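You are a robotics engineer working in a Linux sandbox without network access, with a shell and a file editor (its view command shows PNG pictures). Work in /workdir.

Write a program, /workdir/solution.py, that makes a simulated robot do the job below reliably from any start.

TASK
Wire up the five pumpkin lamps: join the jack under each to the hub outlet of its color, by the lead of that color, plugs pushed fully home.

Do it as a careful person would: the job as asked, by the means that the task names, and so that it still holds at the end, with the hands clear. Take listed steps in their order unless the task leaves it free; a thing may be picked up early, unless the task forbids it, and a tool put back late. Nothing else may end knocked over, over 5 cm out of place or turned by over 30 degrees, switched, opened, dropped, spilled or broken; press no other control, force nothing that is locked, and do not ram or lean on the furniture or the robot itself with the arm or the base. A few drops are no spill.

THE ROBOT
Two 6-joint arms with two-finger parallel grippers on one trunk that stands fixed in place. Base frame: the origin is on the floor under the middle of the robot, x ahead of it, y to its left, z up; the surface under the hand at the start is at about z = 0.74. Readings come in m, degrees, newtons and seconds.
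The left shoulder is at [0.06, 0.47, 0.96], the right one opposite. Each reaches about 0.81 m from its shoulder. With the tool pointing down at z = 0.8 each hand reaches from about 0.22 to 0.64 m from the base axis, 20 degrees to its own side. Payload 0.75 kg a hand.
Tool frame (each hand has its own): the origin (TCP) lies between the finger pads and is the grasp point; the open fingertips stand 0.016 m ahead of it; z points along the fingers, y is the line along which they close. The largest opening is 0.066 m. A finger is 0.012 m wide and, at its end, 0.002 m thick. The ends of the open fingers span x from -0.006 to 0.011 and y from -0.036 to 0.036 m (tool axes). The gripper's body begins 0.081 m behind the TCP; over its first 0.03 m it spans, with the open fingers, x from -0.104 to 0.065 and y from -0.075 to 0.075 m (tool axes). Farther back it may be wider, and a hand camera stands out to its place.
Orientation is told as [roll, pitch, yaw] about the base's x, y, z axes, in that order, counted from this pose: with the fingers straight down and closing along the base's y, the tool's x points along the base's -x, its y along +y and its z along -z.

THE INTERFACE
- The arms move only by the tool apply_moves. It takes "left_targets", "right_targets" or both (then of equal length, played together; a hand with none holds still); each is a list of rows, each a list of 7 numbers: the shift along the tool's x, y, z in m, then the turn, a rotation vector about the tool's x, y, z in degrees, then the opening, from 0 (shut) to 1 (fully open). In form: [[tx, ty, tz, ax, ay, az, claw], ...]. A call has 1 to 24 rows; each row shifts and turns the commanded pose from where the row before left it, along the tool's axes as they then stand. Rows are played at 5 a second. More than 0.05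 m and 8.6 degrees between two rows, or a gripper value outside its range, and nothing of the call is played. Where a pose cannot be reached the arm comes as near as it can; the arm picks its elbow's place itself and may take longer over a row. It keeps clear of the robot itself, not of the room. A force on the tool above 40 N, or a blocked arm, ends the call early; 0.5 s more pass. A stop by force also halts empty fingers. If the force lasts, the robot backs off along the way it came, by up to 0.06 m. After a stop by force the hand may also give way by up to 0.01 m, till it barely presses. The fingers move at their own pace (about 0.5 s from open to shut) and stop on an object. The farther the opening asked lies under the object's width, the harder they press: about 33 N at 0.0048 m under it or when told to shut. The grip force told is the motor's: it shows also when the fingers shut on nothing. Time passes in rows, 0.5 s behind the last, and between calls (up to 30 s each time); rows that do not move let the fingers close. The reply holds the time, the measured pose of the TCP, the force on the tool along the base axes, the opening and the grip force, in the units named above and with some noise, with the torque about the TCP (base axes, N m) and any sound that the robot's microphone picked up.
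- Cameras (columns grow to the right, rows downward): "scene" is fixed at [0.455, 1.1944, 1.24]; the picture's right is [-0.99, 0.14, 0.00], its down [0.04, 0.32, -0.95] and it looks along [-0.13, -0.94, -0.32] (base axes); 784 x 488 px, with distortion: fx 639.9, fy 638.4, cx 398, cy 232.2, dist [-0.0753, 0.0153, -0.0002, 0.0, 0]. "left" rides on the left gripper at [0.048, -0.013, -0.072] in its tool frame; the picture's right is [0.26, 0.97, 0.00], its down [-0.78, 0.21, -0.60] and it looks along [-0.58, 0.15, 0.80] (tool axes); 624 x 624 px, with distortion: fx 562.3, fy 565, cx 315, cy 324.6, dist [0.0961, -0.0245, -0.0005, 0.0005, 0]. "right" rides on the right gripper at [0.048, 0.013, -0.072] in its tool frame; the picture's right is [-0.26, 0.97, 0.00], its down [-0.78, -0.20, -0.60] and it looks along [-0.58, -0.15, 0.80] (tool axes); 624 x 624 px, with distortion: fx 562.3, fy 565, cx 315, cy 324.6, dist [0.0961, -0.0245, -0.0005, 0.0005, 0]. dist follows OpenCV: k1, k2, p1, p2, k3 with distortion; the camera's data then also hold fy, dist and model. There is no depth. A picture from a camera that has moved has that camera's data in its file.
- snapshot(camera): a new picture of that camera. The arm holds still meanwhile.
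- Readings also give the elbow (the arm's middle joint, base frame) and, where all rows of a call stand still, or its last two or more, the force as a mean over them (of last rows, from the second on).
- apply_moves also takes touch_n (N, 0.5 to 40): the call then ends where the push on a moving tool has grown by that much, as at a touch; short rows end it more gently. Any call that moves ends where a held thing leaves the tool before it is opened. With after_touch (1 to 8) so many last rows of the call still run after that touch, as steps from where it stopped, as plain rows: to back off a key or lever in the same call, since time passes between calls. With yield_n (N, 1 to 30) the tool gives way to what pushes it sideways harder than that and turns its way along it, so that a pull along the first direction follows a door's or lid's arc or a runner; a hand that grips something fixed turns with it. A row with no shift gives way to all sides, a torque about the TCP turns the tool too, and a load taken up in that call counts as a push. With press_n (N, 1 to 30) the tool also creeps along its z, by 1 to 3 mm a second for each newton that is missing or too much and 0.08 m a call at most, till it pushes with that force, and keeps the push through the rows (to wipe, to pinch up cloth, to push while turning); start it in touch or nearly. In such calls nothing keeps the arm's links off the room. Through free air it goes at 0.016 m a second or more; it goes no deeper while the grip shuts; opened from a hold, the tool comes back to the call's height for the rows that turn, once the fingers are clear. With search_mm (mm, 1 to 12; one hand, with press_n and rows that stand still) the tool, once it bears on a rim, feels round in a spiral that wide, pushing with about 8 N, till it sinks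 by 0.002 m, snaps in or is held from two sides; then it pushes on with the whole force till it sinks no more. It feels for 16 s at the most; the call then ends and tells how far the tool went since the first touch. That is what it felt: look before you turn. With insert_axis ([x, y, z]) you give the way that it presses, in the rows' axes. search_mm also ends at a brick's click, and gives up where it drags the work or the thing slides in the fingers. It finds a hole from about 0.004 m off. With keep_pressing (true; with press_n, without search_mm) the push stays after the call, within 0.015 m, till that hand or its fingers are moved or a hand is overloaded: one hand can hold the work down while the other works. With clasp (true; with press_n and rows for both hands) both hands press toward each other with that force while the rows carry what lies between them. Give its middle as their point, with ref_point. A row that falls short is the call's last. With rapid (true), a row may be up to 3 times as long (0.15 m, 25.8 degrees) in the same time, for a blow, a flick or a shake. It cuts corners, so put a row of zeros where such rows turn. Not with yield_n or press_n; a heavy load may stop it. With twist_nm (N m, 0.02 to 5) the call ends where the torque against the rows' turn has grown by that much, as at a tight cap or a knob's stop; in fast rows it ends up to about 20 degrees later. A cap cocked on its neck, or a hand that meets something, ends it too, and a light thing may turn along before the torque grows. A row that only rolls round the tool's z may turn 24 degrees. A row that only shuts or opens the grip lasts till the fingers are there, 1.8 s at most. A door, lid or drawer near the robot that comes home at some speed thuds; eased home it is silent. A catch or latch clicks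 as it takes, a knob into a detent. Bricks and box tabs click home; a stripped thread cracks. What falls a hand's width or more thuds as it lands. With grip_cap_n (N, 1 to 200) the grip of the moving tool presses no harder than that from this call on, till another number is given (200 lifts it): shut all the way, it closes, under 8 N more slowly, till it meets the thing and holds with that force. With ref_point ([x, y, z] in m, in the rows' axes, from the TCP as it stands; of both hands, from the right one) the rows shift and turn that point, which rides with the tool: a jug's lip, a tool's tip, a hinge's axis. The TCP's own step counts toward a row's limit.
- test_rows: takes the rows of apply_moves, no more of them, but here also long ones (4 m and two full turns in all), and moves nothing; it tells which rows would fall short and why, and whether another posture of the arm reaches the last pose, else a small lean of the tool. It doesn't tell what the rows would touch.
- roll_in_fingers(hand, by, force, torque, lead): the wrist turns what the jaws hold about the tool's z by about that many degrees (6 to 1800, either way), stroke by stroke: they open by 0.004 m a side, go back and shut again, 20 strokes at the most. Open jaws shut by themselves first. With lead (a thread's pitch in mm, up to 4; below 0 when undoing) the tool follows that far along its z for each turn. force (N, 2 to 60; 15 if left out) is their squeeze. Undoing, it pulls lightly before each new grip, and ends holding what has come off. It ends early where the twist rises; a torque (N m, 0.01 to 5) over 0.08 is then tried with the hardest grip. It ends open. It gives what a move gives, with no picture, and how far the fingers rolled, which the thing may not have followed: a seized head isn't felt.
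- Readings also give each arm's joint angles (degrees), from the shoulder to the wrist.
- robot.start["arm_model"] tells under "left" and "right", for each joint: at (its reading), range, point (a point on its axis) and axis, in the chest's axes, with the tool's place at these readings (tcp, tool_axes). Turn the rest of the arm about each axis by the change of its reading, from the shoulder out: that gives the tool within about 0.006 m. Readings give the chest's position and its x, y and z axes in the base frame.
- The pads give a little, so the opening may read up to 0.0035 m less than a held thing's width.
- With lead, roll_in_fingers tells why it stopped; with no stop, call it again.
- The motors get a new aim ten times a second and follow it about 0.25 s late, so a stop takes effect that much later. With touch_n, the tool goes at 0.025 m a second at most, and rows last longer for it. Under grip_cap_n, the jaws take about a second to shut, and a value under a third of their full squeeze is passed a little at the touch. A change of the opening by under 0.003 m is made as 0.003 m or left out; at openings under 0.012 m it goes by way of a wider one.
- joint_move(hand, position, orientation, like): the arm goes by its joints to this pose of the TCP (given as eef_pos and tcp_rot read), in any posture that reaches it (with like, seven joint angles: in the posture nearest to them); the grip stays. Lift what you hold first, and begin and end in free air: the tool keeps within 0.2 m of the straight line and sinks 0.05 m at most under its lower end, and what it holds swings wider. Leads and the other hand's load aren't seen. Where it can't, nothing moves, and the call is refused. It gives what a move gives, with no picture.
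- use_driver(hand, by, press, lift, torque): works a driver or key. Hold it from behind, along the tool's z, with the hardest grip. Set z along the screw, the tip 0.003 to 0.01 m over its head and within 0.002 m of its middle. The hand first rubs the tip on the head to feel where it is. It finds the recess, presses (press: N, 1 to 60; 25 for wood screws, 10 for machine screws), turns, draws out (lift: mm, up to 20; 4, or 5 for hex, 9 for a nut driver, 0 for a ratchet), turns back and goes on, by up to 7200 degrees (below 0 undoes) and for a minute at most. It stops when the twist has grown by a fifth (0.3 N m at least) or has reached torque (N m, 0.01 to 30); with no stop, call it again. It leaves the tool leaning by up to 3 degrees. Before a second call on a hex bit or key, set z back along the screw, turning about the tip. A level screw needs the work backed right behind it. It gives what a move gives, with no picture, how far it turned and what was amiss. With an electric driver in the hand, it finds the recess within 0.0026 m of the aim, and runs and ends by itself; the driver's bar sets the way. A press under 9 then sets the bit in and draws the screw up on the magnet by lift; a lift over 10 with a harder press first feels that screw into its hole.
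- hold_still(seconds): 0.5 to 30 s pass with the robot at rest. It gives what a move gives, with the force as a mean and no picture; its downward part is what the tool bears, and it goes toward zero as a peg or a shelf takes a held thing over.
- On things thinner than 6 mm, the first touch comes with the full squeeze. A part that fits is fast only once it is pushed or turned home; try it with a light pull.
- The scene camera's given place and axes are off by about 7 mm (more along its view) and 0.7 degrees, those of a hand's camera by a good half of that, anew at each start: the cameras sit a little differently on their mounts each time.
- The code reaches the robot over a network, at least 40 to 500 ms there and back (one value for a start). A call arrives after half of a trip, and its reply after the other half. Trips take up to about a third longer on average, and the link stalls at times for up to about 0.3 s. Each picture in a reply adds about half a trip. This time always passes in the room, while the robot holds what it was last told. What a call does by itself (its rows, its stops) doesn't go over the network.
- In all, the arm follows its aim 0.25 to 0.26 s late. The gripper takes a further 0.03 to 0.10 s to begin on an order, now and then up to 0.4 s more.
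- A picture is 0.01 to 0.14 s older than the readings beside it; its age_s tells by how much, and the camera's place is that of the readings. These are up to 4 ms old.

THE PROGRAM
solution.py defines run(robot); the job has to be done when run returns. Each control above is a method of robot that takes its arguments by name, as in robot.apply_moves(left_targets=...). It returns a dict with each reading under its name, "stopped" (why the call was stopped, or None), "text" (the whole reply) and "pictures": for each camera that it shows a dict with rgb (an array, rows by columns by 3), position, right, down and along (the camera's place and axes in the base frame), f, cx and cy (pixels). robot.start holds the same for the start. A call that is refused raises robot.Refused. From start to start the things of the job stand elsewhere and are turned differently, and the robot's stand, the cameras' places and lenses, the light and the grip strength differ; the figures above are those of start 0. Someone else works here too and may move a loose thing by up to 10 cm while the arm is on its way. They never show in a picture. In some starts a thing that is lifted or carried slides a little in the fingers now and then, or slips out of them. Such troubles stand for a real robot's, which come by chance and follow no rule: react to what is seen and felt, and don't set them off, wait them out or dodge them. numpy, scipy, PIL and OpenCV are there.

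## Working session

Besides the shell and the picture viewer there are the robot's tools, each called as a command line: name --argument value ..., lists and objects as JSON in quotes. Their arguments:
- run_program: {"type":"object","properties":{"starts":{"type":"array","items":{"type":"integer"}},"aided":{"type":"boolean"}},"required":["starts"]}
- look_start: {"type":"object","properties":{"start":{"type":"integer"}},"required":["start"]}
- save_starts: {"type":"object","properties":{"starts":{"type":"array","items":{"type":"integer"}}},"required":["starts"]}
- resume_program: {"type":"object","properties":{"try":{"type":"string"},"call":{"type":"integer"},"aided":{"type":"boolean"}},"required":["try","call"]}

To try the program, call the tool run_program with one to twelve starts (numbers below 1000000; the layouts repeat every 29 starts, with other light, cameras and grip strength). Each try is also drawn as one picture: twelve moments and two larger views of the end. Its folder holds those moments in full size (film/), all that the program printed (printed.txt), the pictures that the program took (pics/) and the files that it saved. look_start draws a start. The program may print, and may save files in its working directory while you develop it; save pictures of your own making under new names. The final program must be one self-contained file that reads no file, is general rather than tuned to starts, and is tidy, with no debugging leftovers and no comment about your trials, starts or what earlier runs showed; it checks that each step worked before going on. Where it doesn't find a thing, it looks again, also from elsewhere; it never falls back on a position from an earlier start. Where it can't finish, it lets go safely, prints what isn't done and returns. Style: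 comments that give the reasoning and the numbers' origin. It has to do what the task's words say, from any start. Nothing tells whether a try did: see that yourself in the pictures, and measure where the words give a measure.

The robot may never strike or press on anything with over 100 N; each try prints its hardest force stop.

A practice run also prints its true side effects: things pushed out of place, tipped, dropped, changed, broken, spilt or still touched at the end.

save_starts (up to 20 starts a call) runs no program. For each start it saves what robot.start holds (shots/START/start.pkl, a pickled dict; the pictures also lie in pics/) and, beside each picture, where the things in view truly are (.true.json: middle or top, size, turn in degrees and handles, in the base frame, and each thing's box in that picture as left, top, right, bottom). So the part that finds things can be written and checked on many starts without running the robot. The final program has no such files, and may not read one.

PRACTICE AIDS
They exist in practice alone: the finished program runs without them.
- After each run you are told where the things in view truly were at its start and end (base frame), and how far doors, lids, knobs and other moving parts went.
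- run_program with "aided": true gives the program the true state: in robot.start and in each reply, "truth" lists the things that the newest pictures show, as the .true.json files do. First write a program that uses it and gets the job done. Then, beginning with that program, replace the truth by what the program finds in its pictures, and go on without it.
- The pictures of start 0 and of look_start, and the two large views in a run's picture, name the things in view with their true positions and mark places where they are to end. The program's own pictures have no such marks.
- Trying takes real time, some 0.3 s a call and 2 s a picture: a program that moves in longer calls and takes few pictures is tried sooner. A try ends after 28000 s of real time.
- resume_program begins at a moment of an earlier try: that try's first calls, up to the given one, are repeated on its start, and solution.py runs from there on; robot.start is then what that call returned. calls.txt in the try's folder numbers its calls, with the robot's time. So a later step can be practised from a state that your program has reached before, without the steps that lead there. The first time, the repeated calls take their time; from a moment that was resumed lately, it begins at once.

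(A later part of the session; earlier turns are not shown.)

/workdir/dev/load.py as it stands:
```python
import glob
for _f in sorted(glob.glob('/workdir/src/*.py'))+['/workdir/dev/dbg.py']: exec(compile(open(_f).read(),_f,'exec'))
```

```bash
cd /workdir && cat src/40_survey.py src/45_table.py
```

```text
# ---------------------------------------------------------------- finding the fixture

def match_rings(camera, rings):
    """Which slots a picture's rings are, with nothing known but the table's height. A ring's size gives its
    distance; the two rows' unlike pitches make the match unique once both show. Gives (slots, fixture's origin)."""
    if len(rings) < 4:
        return None
    seen = np.array([m for _, m in rings])
    rays = np.c_[seen[:, :2], np.ones(len(seen))] @ camera[:3, :3].T
    points = camera[:3, 3] + rays * (RING_R * np.sqrt(np.abs(rays[:, 0])) / seen[:, 2])[:, None]
    anchor = points[np.linalg.norm(points - points.mean(0), axis=1).argmin()]
    matches = []
    for slot in SLOTS:
        slots = np.linalg.norm((points - anchor + slot)[:, None] - SLOTS, axis=2).argmin(1)
        a, b = SLOTS[slots] - SLOTS[slots].mean(0), points - points.mean(0)
        if len(set(slots)) < len(slots) or slots.min() > 4 or slots.max() < 5:
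            continue
        R = nearest_rotation(b.T @ a + 1e-4 * np.eye(3))
        matches.append((np.sqrt(((b - a @ R.T) ** 2).sum(1).mean()), list(slots), anchor - slot))
    matches.sort(key=lambda m: m[0])
    if matches and matches[0][0] < 0.008 and abs(matches[0][2][2] - OUTLET_Z) < 0.06:
        return matches[0][1:]
    return None


class Station:
    """The two arms, and the hub and riser as they have measured them."""

    def __init__(self, robot):
        self.arms = [Arm(robot, hand) for hand in HANDS]
        self.place = None
        self.votes = np.zeros((len(SLOTS), len(COLOURS)))
        self.filled = set()
        self.active = None

    @property
    def fixture(self):
        return fixture_pose(self.place)

    def slot_pose(self, slot):
        return self.fixture @ pose(SLOTS[slot])

    def clearance(self, M, opening, held=None, fingers=True):
        """How near the hand at the pose M (with a plug held at `held`) comes to anything that stands fast."""
        body = apply(M, HAND_BODY)
        parts = [body] + [apply(M, finger_points(opening))] * fingers
        if held is not None:
            parts.append(apply(M @ held, np.outer(np.linspace(-TAIL_L, PIN_L, 5), EX)))
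        points = np.vstack(parts)
        nearest = min(body[:, 2].min() - TABLE_Z - 0.01, box_distance(points, BENCH))
        if self.place is not None:
            boxes = np.array([*FIXTURE, *map(seated_box, self.filled)])
            nearest = min(nearest, box_distance(apply(inverse(self.fixture), points), boxes))
        return nearest

    def route(self, arm, target, held=None):
        """Poses on a clear way to the target: straight if it can be, else higher and nearer the free middle.
        A free move ends up to a centimetre off its command, hence the 15 mm that are asked for."""
        opening, lane = max(arm.opening, arm.width), 0.33 if self.place is None else self.place[0] - 0.13
        enough = min(0.015, *(self.clearance(M, opening, held) - 0.002 for M in (arm.tool, target)))
        best = (min(enough, 0.003) - 0.004, None)
        for height, inward in ((0, 0), (0.84, 0), (0.84, 0.5), (0.88, 0), (0.88, 1), (0.94, 0.5), (1.02, 1)):
            detour = [shifted(M, [(lane - M[0, 3]) * inward, 0, max(height - M[2, 3], 0)]) for M in (arm.tool, target)]
            poses = [M for M in detour if height and arm.reach(M) is not None] + [target]
            path = [arm.q]
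            for M in poses:
                path += arm.between(path[-1], arm.cal.joints(M), 0.015)
            if np.abs(np.diff(path, axis=0)).max() > rad(30):  # the wrist would flip
                continue
            nearest = min(self.clearance(arm.cal.tool(q), opening, held) for q in path[1:])
            if nearest >= enough:
                return poses
            if nearest > best[0]:
                best = (nearest, poses)
        if best[1] is None:
            raise Setback(f"no clear way for the {arm.hand} arm")
        return best[1]

    def travel(self, arm, target, held=None):
        """One arm works at a time; the other waits on its own side."""
        if self.active not in (None, arm):
            self.park(self.active)
        if arm.reach(target, rad(6)) is None:
            raise Setback(f"out of the {arm.hand} arm's reach")
        self.active = arm
        arm.go(*self.route(arm, target, held), step=0.035 if held is None else 0.02)

    def park(self, arm):
        self.travel(arm, pose([0.30, 0.36 * arm.side, 0.98], hand_axes(0, 0)))
        self.active = None

    def note_rings(self, arm, pic):
        """Add a picture's rings to the calibration."""
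        rings, camera = find_rings(pic), arm.cal.camera(pic.q)
        if len(arm.cal.ring_views) < 3:
            match = match_rings(camera, rings)
            if match is None:
                return
            slots = match[0]
            if self.place is None:
                self.place = np.r_[match[1][:2], 0]
        else:
            c = apply(inverse(camera) @ self.fixture, SLOTS[:, None] + RING)
            expected = middle_and_size(c[..., :2] / c[..., 2:])
            miss = [np.linalg.norm((expected - m) * [1, 1, 6], axis=1) / m[2] for _, m in rings]
            rings, slots = [r for r, m in zip(rings, miss) if m.min() < 1], [m.argmin() for m in miss if m.min() < 1]
        if rings:
            for slot, (colour, _) in zip(slots, rings):
                self.votes[slot, COLOURS.index(colour)] += 1
            arm.cal.ring_views.append((pic.q, slots, np.array([m for _, m in rings])))
            widths = [100, 30, 10, 3] if len(arm.cal.ring_views) < 5 else [10, 2]
            self.place = adjust([a.cal for a in self.arms], self.place, widths)

    def viewpoint(self, arm, point, distance, yaw, tilt, lean=0):
        """The tool's pose at which its camera looks at the point. Angles in degrees, mirrored for the right arm."""
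        R = hand_axes(*rad([yaw * arm.side, tilt, lean * arm.side]))
        mount = arm.cal.mount()
        return pose(point - R @ (mount[:3, 3] + mount[:3, 2] * distance), R)

    def look_from(self, arm, point, distance, yaw, tilt, lean=0):
        """A picture from there, or from the nearest such view that the arm can take; None if there is none."""
        for turned, nearer in ((0, 1), (-8, 1), (8, 1), (-16, 0.9), (16, 0.9), (-28, 0.8)):
            M = self.viewpoint(arm, point, distance * nearer, yaw + turned, tilt, lean)
            if arm.reach(M) is not None and self.clearance(M, FULL_OPENING) > 0.02:
                arm.opening = FULL_OPENING
                self.travel(arm, M)
                return arm.look()
        return None

    def calibrate(self, arm):
        """The fingers tell how the camera sits; the rings, seen from many sides, tell the arm's errors."""
        for opening, y in ((0.05, 0.25), (0.025, 0.25), (0.04, 0.15), (0.03, 0.35), (0.045, 0.42), (0.025, 0.1)):
            if len(arm.cal.finger_views) < 2:
                arm.opening = opening
                self.travel(arm, pose([0.28, y * arm.side, 0.87], hand_axes(0, rad(-10))))
                arm.grip(opening)
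                pic = arm.look()[0]
                edges = find_finger_edges(pic, arm.cal.mount(), arm.width)
                if edges is not None:
                    arm.cal.finger_views.append((pic, arm.width, *edges))
        # (place along the fixture, distance, yaw, tilt, lean): three wide views, then nearer ones at odd angles.
        wide = [(0, 0.36, -20, 15, 0), (0.04, 0.33, 0, 20, -12), (-0.05, 0.38, -40, 20, 0), (0.15, 0.38, -10, 15, 0),
                (-0.15, 0.4, -45, 20, 0), (0.25, 0.36, 0, 15, 0), (0, 0.3, -30, 25, 0)]
        near = [(0.1, 0.3, -45, 10, 10), (0.02, 0.24, -60, 30, 0), (0.15, 0.27, 30, 25, 0), (0.1, 0.28, 55, 5, -15),
                (0.03, 0.24, -5, 38, -20), (0.16, 0.24, 10, 0, 12), (0.08, 0.22, -20, 35, 15), (0.2, 0.2, 0, 30, 0)]
        for views, wanted in ((wide, 3), (near, 11)):
            for y, *view in views:
                if len(arm.cal.ring_views) < wanted:
                    # Until the fixture is found, the middle of the arms' common reach is searched.
                    middle = np.r_[[0.48, 0] if self.place is None else self.place[:2], OUTLET_Z]
                    seen = self.look_from(arm, middle + [0.025, y * arm.side, 0.02], *view)
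                    if seen is not None:
                        self.note_rings(arm, seen[0])
            if len(arm.cal.ring_views) < 3:
                raise Setback("the hub and the jacks were not found")
        say("calibrated", arm.hand, len(arm.cal.finger_views), [len(v[1]) for v in arm.cal.ring_views], self.place, np.degrees(arm.cal.x[:6]), arm.cal.x[6:12] * 1e3, "rms", np.sqrt((arm.cal.errors(arm.cal.x, self.fixture) ** 2).mean()))  #dbg

    def read_colours(self):
        """Each row has each colour once: take the order that most sightings agree with."""
        self.colours = [COLOURS[k] for row in (self.votes[:5], self.votes[5:])
                        for k in linear_sum_assignment(-row / (row.sum(1, keepdims=True) + 1))[1]]
        if ((self.votes.sum(1) == 0).reshape(2, 5).sum(1) > 1).any():
            raise Setback("the colours of the outlets and jacks were not all seen")


# ---------------------------------------------------------------- what lies on the table

CELL = 0.002
MAP_X, MAP_Y = np.arange(0.1, 0.7, CELL), np.arange(-0.66, 0.66, CELL)
# Views from straight above, by each arm on its side; from 0.38 m each covers 0.4 m of the table's length.
VIEWS = [(k, y) for k in range(2) for y in (0.09, 0.29, 0.49)]


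def blocked_mask(pic, camera, boxes):
    """1 where any of the boxes (given in the frame that `camera` is in) shows."""
    mask = np.zeros(pic.rgb.shape[:2], np.uint8)
    for bounds in boxes:
        c = apply(inverse(camera), box_edges(bounds, 0.01))
        c = c[(c[:, 2] > 0.01) & (np.abs(c[:, :2]).max(1) < 3 * c[:, 2])]
        if len(c) > 2:
            cv2.fillPoly(mask, [cv2.convexHull(np.int32(pic.project(c, np.eye(4))))], 1)
    return mask


class Table:
    """The loose plugs and a map of the cords, as last seen. `fresh` holds the views taken since a lead was moved."""

    def __init__(self, station):
        self.station = station
        self.plugs = []
        self.paint = {colour: np.zeros((len(MAP_X), len(MAP_Y)), bool) for colour in COLOURS}
        self.fresh = set()
        self.doubted = []

    def doubt(self, plug):
        """Nothing was there from close by. What is doubted twice in one place is no plug."""
        self.doubted.append(plug)
        self.plugs = [p for p in self.plugs if p is not plug]

    def on_table(self, points, margin=0.0):
        x, y = np.moveaxis(apply(inverse(self.station.fixture), points), -1, 0)[:2]
        back = np.where(np.abs(y) < 0.122, 0, np.where(np.abs(y) < 0.34, 0.0594, 0.2))
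        return (x > margin - TABLE_DEPTH) & (x < back - margin) & (np.abs(np.asarray(points)[..., 1]) < 0.64 - margin)

    def note(self, arm, pic, camera, colours=COLOURS):
        """Take in a picture: what it shows of the table replaces what was known there. Gives the plugs in it."""
        station = self.station
        boxes = [*FIXTURE, *(seated_box(slot) + [[-0.002], [0.002]] for slot in station.filled)]
        hidden = (blocked_mask(pic, inverse(station.fixture) @ camera, boxes) | blocked_mask(pic, camera, BENCH)
                  | finger_mask(pic, arm.cal.mount(), arm.width))
        masks = {colour: mask * (1 - hidden) for colour, mask in paint_masks(pic, arm.table).items()}

        def in_view(points):
            pixels, depth = pic.project(points, camera), (points - camera[:3, 3]) @ camera[:3, 2]
            u, v = np.moveaxis(np.clip(pixels + 0.5, 0, np.array(hidden.shape[::-1]) - 1).astype(int), -1, 0)
            return pic.inside(pixels, 6) & (hidden[v, u] == 0) & (depth > 0.03) & (depth < 0.5), u, v

        cells = np.stack(np.meshgrid(MAP_X, MAP_Y, [TABLE_Z + 2 * CORD_R], indexing="ij"), -1)[:, :, 0]
        shown, u, v = in_view(cells)
        shown &= self.on_table(cells, 0.004)
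        for colour in COLOURS:
            self.paint[colour][shown] = masks[colour][v[shown], u[shown]] > 0.5
        found = find_plugs(pic, camera, {colour: masks[colour] for colour in colours},
                           lambda spot: self.on_table(spot) and np.linalg.norm(spot - camera[:3, 3]) < 0.55, hidden)
        found = [p for p in found if sum(d.colour == p.colour and np.linalg.norm(d.middle - p.middle) < 0.006 for d in self.doubted) < 2]
        kept = [p for p in self.plugs if p.colour not in colours or not (
            in_view(p.face + np.outer([0.005, -TAIL_L / 2, -TAIL_L - 0.005], p.axis))[0].all()
            or any(np.linalg.norm(p.middle - new.middle) < 0.015 for new in found))]
        self.plugs = kept + found
        return found

    def look(self, view):
        station, arm = self.station, self.station.arms[view[0]]
        point = np.array([station.place[0] - 0.11, view[1] * arm.side, TABLE_Z])
        self.fresh.add(view)
        seen = station.look_from(arm, point, 0.38, 90, -30)
        if seen is not None:
            found = self.note(arm, *seen)
            say("view", view, found)  #dbg

    def view_of(self, point):
        return min(VIEWS, key=lambda view: abs(view[1] * self.station.arms[view[0]].side - point[1]))

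    def painted(self, colours, points):
        """Whether any of these colours lies at each of the points."""
        i = np.clip((points[..., 0] - MAP_X[0]) / CELL + 0.5, 0, len(MAP_X) - 1).astype(int)
        j = np.clip((points[..., 1] - MAP_Y[0]) / CELL + 0.5, 0, len(MAP_Y) - 1).astype(int)
        return np.any([self.paint[colour][i, j] for colour in colours], 0)

    def clutter(self, plug, reach, own=False):
        """Length of cord (m) that lies on the plug or within `reach` beside it; its own cord counts if asked for."""
        along, beside = np.meshgrid(np.arange(-BARREL_L, PIN_L, CELL), np.arange(-reach, reach + 1e-4, CELL))
        points = plug.face + along[..., None] * plug.axis + beside[..., None] * np.cross(EZ, plug.axis)
        cells = self.painted([c for c in COLOURS if c != plug.colour], points)
        if own:
            cells |= self.painted([plug.colour], points) & (np.abs(beside) > BARREL_R + 0.005)
        return cells.sum() * CELL ** 2 / (2 * CORD_R)
```

```bash
cd /workdir && cat src/50_hand.py src/60_work.py; cat build.py dev/dbg.py dev/hook.py
```

```text
# ---------------------------------------------------------------- grips

# With the wrist tilted back by 35 degrees the hand clears the pumpkins, and its camera sees plug and ring together.
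WORK_TILT = rad(35)
PIN_TIP = np.array([PIN_L, 0, 0])
RELEASE_OPENING = 0.024


def nominal_hold(tilt=WORK_TILT, flipped=False, lean=0.0):
    """The frame in the tool's that a plug is meant to have. The fingertips reach 5 mm past its axis, 1 mm short of
    the table (less if the hand leans), and stay 7 mm behind its face, so that they clear the panel at the end."""
    up, ahead = rot_y(tilt) @ -EZ, rot_y(tilt) @ -EX
    depth = min(0.005, (0.0055 - 0.008 * abs(np.sin(lean))) / np.cos(lean))
    middle = TIP_CORNERS.mean(0)
    axis = -ahead if flipped else ahead
    return held_pose(middle + up * (((TIP_CORNERS - middle) @ up).min() + depth) + axis * 0.0115, axis)


def bite(held):
    """How far the fingertips reach past a held plug's axis."""
    return -apply(inverse(held), TIP_CORNERS)[:, 2].min()


class Grasp:
    """One way for one arm to take a lying plug: `lean` is the hand's roll about the plug's axis."""

    def __init__(self, arm, tilt=WORK_TILT, flipped=False, lean=0.0):
        self.arm, self.lean = arm, lean
        self.hold = nominal_hold(tilt, flipped, lean)
        self.opening = 0.030 if abs(lean) < rad(5) else 0.024
        self.for_plugging = tilt == WORK_TILT and not flipped and abs(lean) < rad(16)
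        self.oddness = (lean / rad(18)) ** 2 + flipped + abs(tilt - WORK_TILT)

    def tool(self, plug, back=0.0, opening=2 * BARREL_R):
        """The tool's pose, so far back along its fingers. Open fingers that lean have to stay higher. A plug that
        rests on a cord is gripped the deeper."""
        under = bite(self.hold) * np.cos(self.lean) + (opening / 2 + FINGER[-1, 3]) * abs(np.sin(self.lean))
        middle = pose([*plug.middle[:2], min(plug.middle[2], LYING_Z)], rot_z(plug.yaw) @ rot_x(self.lean))
        return middle @ pose([BARREL_L / 2, 0, max(under - 0.0055, 0) / np.cos(self.lean)]) @ inverse(self.hold) @ pose(-back * EZ)

    def cost(self, plug, station):
        """None if the arm can't do it."""
        poses = [self.tool(plug, back) for back in (0, 0.03, 0.065)]
        joints = [self.arm.reach(M) for M in poses[::2]]
        if joints[0] is None or joints[1] is None:
            return None
        room = min(station.clearance(M, self.opening) for M in poses)
        if room < 0.004:
            return None
        return self.oddness + strain(joints[0]) / 2 + max(0.012 - room, 0) * 150


def all_grasps(arm):
    return [Grasp(arm, tilt, flipped, lean) for tilt in (WORK_TILT, rad(15), 0, rad(-20)) for flipped in (False, True)
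            for lean in rad([0, 8, -8, 15, -15, 22, -22, 28, -28])]


def plugging_pose(jack, held, depth, lean=0.0, above=0.0):
    """The tool's pose that puts the held plug's tip so deep into the jack."""
    return jack @ pose([depth - PIN_L, 0, above], rot_x(lean)) @ inverse(held)


LOOK_DEPTH = -0.028  # from here the barrel shows clear of its ring in the picture
WAY_IN = ((-0.06, 0.035), (LOOK_DEPTH, 0.004), (PIN_L + 0.002, 0.0))  # (depth, height above the jack)


def plugging_lean(station, arm, slot, held):
    """(cost, lean) of the easiest way for this arm to fill the slot, or None. A plug is round, so the hand may
    lean toward its own shoulder to reach farther."""
    jack, ways = station.slot_pose(slot), []
    for lean in rad(np.arange(-30, 31, 7.5)):
        poses = [plugging_pose(jack, held, depth, lean, above) for depth, above in WAY_IN]
        joints = [arm.reach(M) for M in poses]
        if all(q is not None for q in joints) and station.clearance(poses[-1], 0, fingers=False) > 0.008:
            ways.append((strain(joints[-1]) + (lean / rad(40)) ** 2, lean))
    return min(ways, default=None)


# ---------------------------------------------------------------- pushing a plug home

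# A joint that is run through this much has left its dead band and ends at the same side of it each time.
RUN_UP = rad([1, 2.2, 1.5, 2, 1.2, 1.5])
STIFFNESS = np.array([160, 220, 200, 30, 50, 30])  # N m/rad: the motors' torque against their lag


def line_up(arm, jack, held, lean):
    """Bring the pin's tip within a millimetre of the jack's axis, 7 mm before it. Friction forbids small
    corrections, so each one is made with a fresh run-up. Tells how far off the tip still is."""
    def tip(q):
        return apply(inverse(jack) @ arm.cal.tool(q) @ held, PIN_TIP)

    goal = arm.cal.joints(plugging_pose(jack, held, -0.007, lean))
    for length in (0.015, 0.02, 0.025, 0.03):
        way = goal - arm.cal.joints(plugging_pose(jack, held, -0.007 - length, lean))
        run = np.sign(way) * np.maximum(np.abs(way), RUN_UP)
        if tip(goal - run)[0] < -0.017:
            break
    aim = goal + arm.aim - arm.q - arm.lead + np.sign(run) * DEAD_BAND
    for tries in range(7):
        arm.play([aim - run] * 3 + [aim - run * share for share in np.linspace(7 / 8, 0, 8)])
        off = np.linalg.norm(tip(arm.q)[1:])
        say("   line", tip(arm.q) * 1e3)  #dbg
        if off < 0.001 + 0.0002 * tries:
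            break
        aim = aim + (goal - arm.q) * (1 if tries == 0 else 0.6)
    return off


def push_home(arm, jack, held):
    """Feed the plug along the jack's axis until it snaps. A soft arm that is simply told to go deeper sags, and the
    plug buckles in the pinch; so the tip is steered back to the axis after each step, and what it falls short is
    turned into force along that axis alone. Tells whether it snapped; the arm is left without load."""
    step, tip, rest, friction = 0.0012, apply(held, PIN_TIP), arm.aim - arm.q, arm.force
    to_jack = np.kron(np.eye(2), jack[:3, :3].T)
    last, centre, snapped = None, None, False
    for _ in range(45):
        p, J = apply(inverse(jack) @ arm.tool, tip), to_jack @ arm.jacobian(tip)
        push = (friction - arm.force) @ jack[:3, 0]
        say("   push", p * 1e3, "%.1f" % push, arm.force, arm.width)  #dbg
        # A pin enters its hole under 10 N and meets the catch 5 mm deep; one that bears more sooner is on the rim.
        if push > np.interp(p[0], [0.0005, 0.003], [13, 24]) + 20 * (p[0] > 0.003) or np.linalg.norm(arm.force) > 36:
            break
        if p[0] > PIN_L + 0.004 or np.linalg.norm(p[1:]) > 0.004 or arm.width < 0.008:
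            break
        if centre is None and p[0] > 0.0015:
            centre = p[1:]  # from here on the hole itself tells where its axis is
        off = p[1:] if centre is None else p[1:] - centre
        short = np.clip(step - (p[0] - last), -0.001, 0.002) if last is not None and p[0] > -0.004 else 0
        force = short * (1200 if centre is None else 2000)  # N for each m that it fell short
        last = p[0]
        try:
            arm.play([arm.aim + np.linalg.solve(J, np.r_[step - 0.7 * short, -0.8 * off, 0, 0, 0]) + J[0] * force / STIFFNESS])
        except Setback:
            return "snap" in arm.text
        if "snap" in arm.text:
            snapped = True
            break
    say("   end", apply(inverse(jack) @ arm.tool, tip) * 1e3, snapped, arm.force)  #dbg
    arm.play([arm.aim, (arm.aim + arm.q + rest) / 2, arm.q + rest])
    return snapped or "snap" in arm.text


# ---------------------------------------------------------------- the job

class Wiring:
    """Plug after plug: find it, take it, and plug it in, or lay it down where a better grip can be had."""

    def __init__(self, robot):
        self.station = Station(robot)
        self.table = Table(self.station)
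        self.setbacks = np.zeros(len(SLOTS))
        self.holding = None  # (arm, colour, frame in the tool's) while a plug is in a hand

    def name(self, slot):
        return f"{self.station.colours[slot]} {'outlet' if slot < 5 else 'jack'}"

    def open_slots(self):
        return [slot for slot in range(len(SLOTS)) if slot not in self.station.filled]

    def anchor(self, colour):
        """Where this lead's other end is plugged in, if it is."""
        seated = [slot for slot in self.station.filled if self.station.colours[slot] == colour]
        return self.station.slot_pose(seated[0])[:3, 3] if seated else None

    def loose(self, colour):
        wanted = sum(self.station.colours[slot] == colour for slot in self.open_slots())
        return sorted((p for p in self.table.plugs if p.colour == colour), key=lambda p: -p.score)[:wanted]

    # ------------------------------------------------------------ choosing

    def order(self, slot):
        """Short carries first, since a long one lays its cord over other leads. A jack waits for the outlets below
        it, in front of which its cord will hang, and for its own outlet."""
        station, colour = self.station, self.station.colours[slot]
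        waits = slot >= 5 and any(other < 5 and (abs(SLOTS[other, 1] - SLOTS[slot, 1]) < 0.06 or station.colours[other] == colour)
                                  for other in self.open_slots())
        carry = min((np.linalg.norm(p.face - station.slot_pose(slot)[:3, 3]) + 3 * self.table.clutter(p, 0.012)
                     for p in self.loose(colour)), default=3)
        return carry + 2 * waits + 0.1 * max(self.setbacks[slot] - 1, 0) ** 2

    def best_grasp(self, slot, plugs):
        """(plug, grasp, whether it goes straight to the slot), or None. Laying a plug down again costs as much as
        the most awkward plugging."""
        station, ways = self.station, []
        for arm in station.arms:
            plugging = plugging_lean(station, arm, slot, nominal_hold())
            for plug in plugs:
                trouble = 5 * np.linalg.norm(plug.face - station.slot_pose(slot)[:3, 3]) + 40 * self.table.clutter(plug, 0.016, True)
                for grasp in all_grasps(arm):
                    cost = grasp.cost(plug, station)
                    if cost is not None:
                        direct = grasp.for_plugging and plugging is not None
                        ways.append((trouble + cost + (plugging[0] if direct else 4), plug, grasp, direct))
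        return min(ways, key=lambda way: way[0])[1:] if ways else None

    def choose(self):
        """The next slot and how to go about it, from pictures taken since the last lead was moved."""
        table = self.table
        while True:
            slot = min(self.open_slots(), key=self.order)
            plugs = self.loose(self.station.colours[slot])
            way = self.best_grasp(slot, plugs)
            lacking = [s for s in self.open_slots() if not self.loose(self.station.colours[s])]
            if lacking:
                views = sorted(VIEWS, key=lambda view: (self.station.arms[view[0]] is not self.station.active, view))
            elif way is None:
                views = [table.view_of(p.middle) for p in plugs]
            else:
                views = [table.view_of(way[0].middle)] + [view for view in VIEWS if view[1] < 0.1 and not way[2]]
            views = [view for view in views if view not in table.fresh]
            if not views:
                return slot, way
            table.look(views[0])

    # ------------------------------------------------------------ taking and laying down

    def see_again(self, grasp, plug):
        """Measure the plug anew from just above: it may have been moved meanwhile."""
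        arm = grasp.arm
        pic, camera = arm.look()
        now = fit_lying(pic, camera, plug, finger_mask(pic, arm.cal.mount(), arm.width), 0.003)
        say("  seen", now, "pitch %.0f" % np.degrees(now.axis[2]), "was", plug)  #dbg
        if now.score < 0.6:
            self.table.doubt(plug)
            raise Setback(f"the {plug.colour} plug is not where it was seen")
        if grasp.cost(now, self.station) is None:
            raise Setback(f"the {plug.colour} plug needs another grip")
        return now

    def descend(self, arm, target):
        """Down to the table in short steps; friction leaves the hand high after a long one."""
        for above in (0.008, 0.002, 0, 0, 0, 0):
            error = arm.tool[:3, 3] - target[:3, 3]
            if not above and error[2] < 0.0007 and np.linalg.norm(error[:2]) < 0.002:
                break
            if error[2] > above + 0.002 or not above:
                arm.go(shifted(target, EZ * above), step=0.005)
        say("  down", (arm.tool[:3, 3] - target[:3, 3]) * 1e3, arm.force)  #dbg

    def take(self, plug, grasp):
        station, arm = self.station, grasp.arm
        arm.opening = grasp.opening
        station.travel(arm, grasp.tool(plug, 0.065))
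        arm.go(grasp.tool(plug, 0.028), step=0.015)
        plug = self.see_again(grasp, plug)
        self.descend(arm, grasp.tool(plug, 0, grasp.opening))
        if abs(grasp.lean) > rad(10):
            arm.grip(0.017)
            self.descend(arm, grasp.tool(plug, 0, 0.017))
        arm.grip(0)
        self.table.fresh.clear()
        say("  width", arm.width)  #dbg
        # A barrel alone reads 11 mm, as the pads give a little.
        if not 0.009 < arm.width < 0.017:
            raise Setback(f"the fingers missed the {plug.colour} plug")
        self.holding = (arm, plug.colour, grasp.hold)
        self.table.plugs = [p for p in self.table.plugs if p.colour != plug.colour or np.linalg.norm(p.middle - plug.middle) > 0.015]
        # A cord that may be taut is eased by lifting toward its other end.
        anchor, lifted = self.anchor(plug.colour), grasp.tool(plug, 0.065)
        if anchor is not None and np.linalg.norm(anchor - plug.face) > 0.35:
            eased = shifted(lifted, 0.02 * unit((anchor - plug.face) * [1, 1, 0]))
            if arm.reach(eased) is not None and station.clearance(eased, arm.width) > 0.008:
                lifted = eased
        arm.go(lifted, step=0.015)
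        self.check_hold()

    def check_hold(self):
        arm, colour, _ = self.holding
        if arm.width < 0.006:
            self.holding = None
            raise Setback(f"the {colour} plug slipped out of the fingers")

    def measure_hold(self):
        """A picture of the plug in the fingers. Gives it and the camera's pose, or None if the plug sits amiss."""
        arm, colour, held = self.holding
        pic, camera = arm.look()
        self.check_hold()
        now, score = fit_held(pic, arm.cal.mount(), arm.width, held)
        say("  held", (inverse(nominal_hold()) @ now)[:3, 3] * 1e3, np.degrees(turn_of((inverse(nominal_hold()) @ now)[:3, :3])), "bite %.1f score %.2f w %.4f" % (bite(now) * 1e3, score, arm.width))  #dbg
        if score < 0.6:
            return None
        self.holding = (arm, colour, now)
        return (pic, camera) if self.fit_to_plug_in() else None

    def fit_to_plug_in(self):
        """Whether the plug sits so that a hard push will neither turn it nor bring the fingers to the panel."""
        arm, _, held = self.holding
        behind = -apply(inverse(held), TIP_CORNERS)[:, 0].max()
        return (arm.width < 0.0125 and angle_between(held[:3, 0], nominal_hold()[:3, 0]) < rad(12)
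                and 0.0025 < behind < 0.015 and bite(held) > 0.002)

    def laying_pose(self, spot, above=0.0):
        """The tool's pose with the held plug level over the spot, and the fingertips off the table."""
        held = self.holding[2]
        above += max(bite(held) - BARREL_R, 0) + 0.001
        return pose(spot.face + EZ * above, rot_z(spot.yaw)) @ inverse(held)

    def laying_spot(self, slot):
        """A bare place within the cord's length from which an arm can take the plug straight to its slot."""
        station, (arm, colour, held) = self.station, self.holding
        takers = [(Grasp(a), plugging_lean(station, a, slot, nominal_hold())) for a in station.arms]
        takers = [(grasp, plugging[0]) for grasp, plugging in takers if plugging is not None]
        anchor, here = self.anchor(colour), arm.tool @ held
        source = anchor if anchor is not None else here[:3, 3] - 0.2 * here[:3, 0]
        spots = []
        for x in station.place[0] - np.arange(0.08, 0.21, 0.02):
            for y in np.arange(-0.36, 0.361, 0.02):
                for yaw in rad(np.arange(-120, 121, 20)):
                    spot = Plug(colour, np.array([x, y, LYING_Z]), direction(yaw))
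                    q = arm.reach(self.laying_pose(spot))
                    if (q is None or not self.table.on_table(spot.face - spot.axis * TAIL_L, 0.05)
                            or (anchor is not None and np.linalg.norm(spot.face - anchor) > 0.38)):
                        continue
                    taking = [(grasp.arm.reach(grasp.tool(spot)), cost) for grasp, cost in takers]
                    cost = min((strain(t) + cost for t, cost in taking if t is not None), default=10)
                    # A plug that points away from its cord's other end has no loop of it close by.
                    cost += (strain(q) / 2 + 0.2 * abs(q[5] - arm.q[5]) + 2 * np.linalg.norm(spot.face - station.slot_pose(slot)[:3, 3])
                             - 0.4 * spot.axis @ unit(spot.face - source)
                             + 60 * self.table.clutter(spot, 0.018) + 15 * self.table.clutter(spot, 0.035))
                    spots.append((cost, spot))
        for cost, spot in sorted(spots, key=lambda s: s[0]):
            poses = [self.laying_pose(spot, above) for above in (0, 0.05)]
            if all(arm.reach(M) is not None and station.clearance(M, 0.03) > 0.015 for M in poses):
                if cost > 10 or any(grasp.cost(spot, station) is not None for grasp, _ in takers):
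                    say("  spot", spot, cost)  #dbg
                    return spot
        raise Setback(f"no room to lay the {colour} plug down")

    def lay_down(self, slot):
        station, (arm, colour, held) = self.station, self.holding
        spot = self.laying_spot(slot)
        down, up = self.laying_pose(spot), self.laying_pose(spot, 0.05)
        station.travel(arm, up, held)
        self.check_hold()
        arm.go(shifted(down, EZ * 0.015), step=0.015)
        self.descend(arm, down)
        arm.grip(RELEASE_OPENING)
        self.holding = None
        arm.go(up, step=0.02)
        self.table.plugs.append(spot)
        self.table.fresh.clear()

    # ------------------------------------------------------------ plugging in

    def plug_in(self, slot):
        """Tells whether the held plug went home; if not, it is still in the hand."""
        station, (arm, colour, _) = self.station, self.holding
        jack = station.slot_pose(slot)
        way = self.measure_hold() and plugging_lean(station, arm, slot, self.holding[2])
        if way is None:
            return False
        held = self.holding[2]
        station.travel(arm, plugging_pose(jack, held, WAY_IN[0][0], way[1], WAY_IN[0][1]), held)
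        self.check_hold()
        arm.go(plugging_pose(jack, held, LOOK_DEPTH, way[1]), step=0.015)
        # The height is the least sure measure, so later tries vary it.
        for offset in (0, 0, 0.0012, -0.0012):
            seen = self.measure_hold()
            held = self.holding[2]
            way = seen and plugging_lean(station, arm, slot, held)
            if way is None:
                return False
            (pic, camera), lean = seen, way[1]
            hidden = (finger_mask(pic, arm.cal.mount(), arm.width)
                      | plug_mask(pic, arm.cal.mount(), held[:3, 3], held[:3, 0]))
            shift, agreeing = fit_rings(pic, camera, station.fixture, hidden, np.full(3, 0.004))
            say("  rings", shift * 1e3, agreeing, "lean %.0f" % np.degrees(lean), np.degrees(arm.q))  #dbg
            seen_jack = jack @ pose(shift * (agreeing.sum() > 25) + offset * EZ)
            if line_up(arm, seen_jack, held, lean) < 0.0025 and push_home(arm, seen_jack, held):
                station.filled.add(slot)
                self.let_go(arm)
                arm.look()  #dbg
                return True
            arm.go(plugging_pose(seen_jack, held, -0.012, lean), plugging_pose(jack, held, LOOK_DEPTH, lean), step=0.005)
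        return False

    def let_go(self, arm):
        """Open, and draw the fingers back along themselves and up, away from the cord."""
        arm.grip(RELEASE_OPENING)
        self.holding = None
        M = arm.tool
        arm.go(shifted(M, -0.02 * M[:3, 2]), shifted(M, -0.04 * M[:3, 2] + 0.02 * EZ), step=0.01)

    def back_off(self, slot):
        """After a setback: nothing in the hand, and the hand clear of the table and the fixture."""
        arm = self.station.active
        if arm is None:
            return
        if self.holding is None and arm.opening < RELEASE_OPENING:
            arm.grip(RELEASE_OPENING)
        M = arm.tool
        ways = [shifted(M, d) for d in (0.05 * EZ, -0.05 * M[:3, 2], 0.04 * (EZ - EX), 0.04 * (EZ + EX))]
        ways = [N for N in ways if arm.reach(N, rad(6)) is not None]
        if ways and (M[2, 3] < 0.79 or self.station.clearance(M, arm.width) < 0.02):
            arm.go(max(ways, key=lambda N: min(self.station.clearance(N, arm.width), 0.02)), step=0.015)
        if self.holding is not None:
            self.lay_down(slot)

    def step(self):
        slot, way = self.choose()
        say("== slot", slot, self.name(slot), way and (way[0], way[1].arm.hand, way[1].hold[:3, 0], "lean %.0f" % np.degrees(way[1].lean), way[2]))  #dbg
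        try:
            if way is None:
                raise Setback(f"no grip found for the {self.name(slot)}")
            plug, grasp, direct = way
            self.take(plug, grasp)
            if direct and self.plug_in(slot):
                print(f"The {self.name(slot)} is plugged.")
            elif direct:
                raise Setback(f"the plug didn't go into the {self.name(slot)}")
            else:
                self.lay_down(slot)
        except Setback as why:
            print(f"Setback: {why}.")
            self.setbacks[slot] += 1
            self.table.fresh.clear()
            self.back_off(slot)

    def prepare(self):
        station = self.station
        for arm in station.arms:
            station.park(arm)
        for arm in station.arms:
            station.calibrate(arm)
        station.read_colours()
        say(station.colours)  #dbg
        for view in VIEWS[3:] + VIEWS[:3]:
            self.table.look(view)

    def work(self):
        for _ in range(30):
            mark(self)  #dbg
            if not self.open_slots() or self.setbacks.sum() > 10:
                break
            self.step()
        if self.station.active is not None:
            self.station.park(self.station.active)


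def run(robot):
    robot = Spy(robot)  #dbg
    job = Wiring(robot)
    job.prepare()
    job.work()
    print("Not done:", [job.name(slot) for slot in job.open_slots()])
"""build.py            dev build;   build.py final   tidy build;   build.py STATE.pkl [code]   resume build"""
import glob,sys
src=''.join(open(f).read() for f in sorted(glob.glob('/workdir/src/*.py')))
if sys.argv[1:]==['final']:
    src=''.join(l for l in src.splitlines(True) if not l.rstrip().endswith('#dbg'))
else:
    src+='\n'+open('/workdir/dev/dbg.py').read()
    if sys.argv[1:]:
        code=sys.argv[2] if sys.argv[2:] else 'job.work()'
        src+='\ndef run(robot):\n    robot=Spy(robot);job=unmark(%r,robot)\n'%('/workdir/'+sys.argv[1])+''.join('    '+l+'\n' for l in code.split('\n'))
compile(src,'solution.py','exec');open('/workdir/solution.py','w').write(src)
import pickle,time,io,json
np.set_printoptions(precision=1,suppress=True,linewidth=250)
N=[0,0.0]
class Spy:
    def __init__(s,robot): s.r=robot;s.start=robot.start;s.Refused=robot.Refused
    def __getattr__(s,k):
        f=getattr(s.r,k)
        def g(**kw):
            o=f(**kw);N[0]+=1;N[1]=o.get('time',N[1]);return o
        return g
def say(*a):print('[%d]'%N[0],*a,flush=True)
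Plug.__repr__=lambda p:'%s(%.1f,%.1f,%.1f,%.0f|%.2f)'%(p.colour[0],*(p.face*1e3),np.degrees(p.yaw),p.score)
def odd(arm):
    t=[l for l in arm.text.split('\n') if not l.startswith(('left_','right_','chest','left j','right j','time'))]
    if t:say('  !!',t)
_OWN=('Wiring','Station','Table','Arm','Calibration','Chain','Plug','Grasp')
def _flat(o,seen):
    if isinstance(o,Spy):return ('@robot',)
    if type(o).__name__ in _OWN:
        if id(o) not in seen:
            seen[id(o)]=[type(o).__name__,None]
            seen[id(o)][1]={k:([] if k=='finger_views' else _flat(v,seen)) for k,v in o.__dict__.items()}
        return ('@obj',id(o))
    if type(o) in(list,tuple):return type(o)(_flat(v,seen) for v in o)
    return o
def mark(job):
    import gzip
    seen={};root=_flat(job,seen);pickle.dump((root,seen,N[0]),gzip.open('state_%d.pkl'%N[0],'wb'));say('mark t=%.0f'%N[1],sorted(job.station.filled))
def unmark(name,robot=None):
    import gzip
    root,seen,N[0]=pickle.load(gzip.open(name,'rb'));objs={k:object.__new__(globals()[v[0]]) for k,v in seen.items()}
    def un(o):
        if type(o) is tuple and o and isinstance(o[0],str) and o[0]=='@robot':return robot
        if type(o) is tuple and o and isinstance(o[0],str) and o[0]=='@obj':return objs[o[1]]
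        if type(o) in(list,tuple):return type(o)(un(v) for v in o)
        return o
    for k,v in seen.items():objs[k].__dict__.update({a:un(b) for a,b in v[1].items()})
    return un(root)
exec(open('/workdir/dev/load.py').read())
def loadpic(path,arm=None):
    d=json.load(open(path[:-4]+'.json'));d['rgb']=cv2.imread(path)[...,::-1]
    p=Picture(d)
    if arm is not None:p.q=arm.cal.joints_of(p)
    return p
def draw(pic,pts,col=(0,255,0),img=None,k=2):
    if img is None: img=cv2.resize(np.uint8(pic.rgb[...,::-1]),None,fx=k,fy=k,interpolation=cv2.INTER_CUBIC)
    for p in pts.reshape(-1,2):
        if np.abs(p).max()<5000:cv2.circle(img,tuple(np.round((p+.5)*k-.5).astype(int)),1,col,-1)
    return img
def plug_pixels(pic,cam,face,axis):
    fr=plug_frame(face,axis,cam[:3,3]);return pic.project(apply(fr,plug_outline(apply(inverse(fr),cam[:3,3]))[0]),cam)
```

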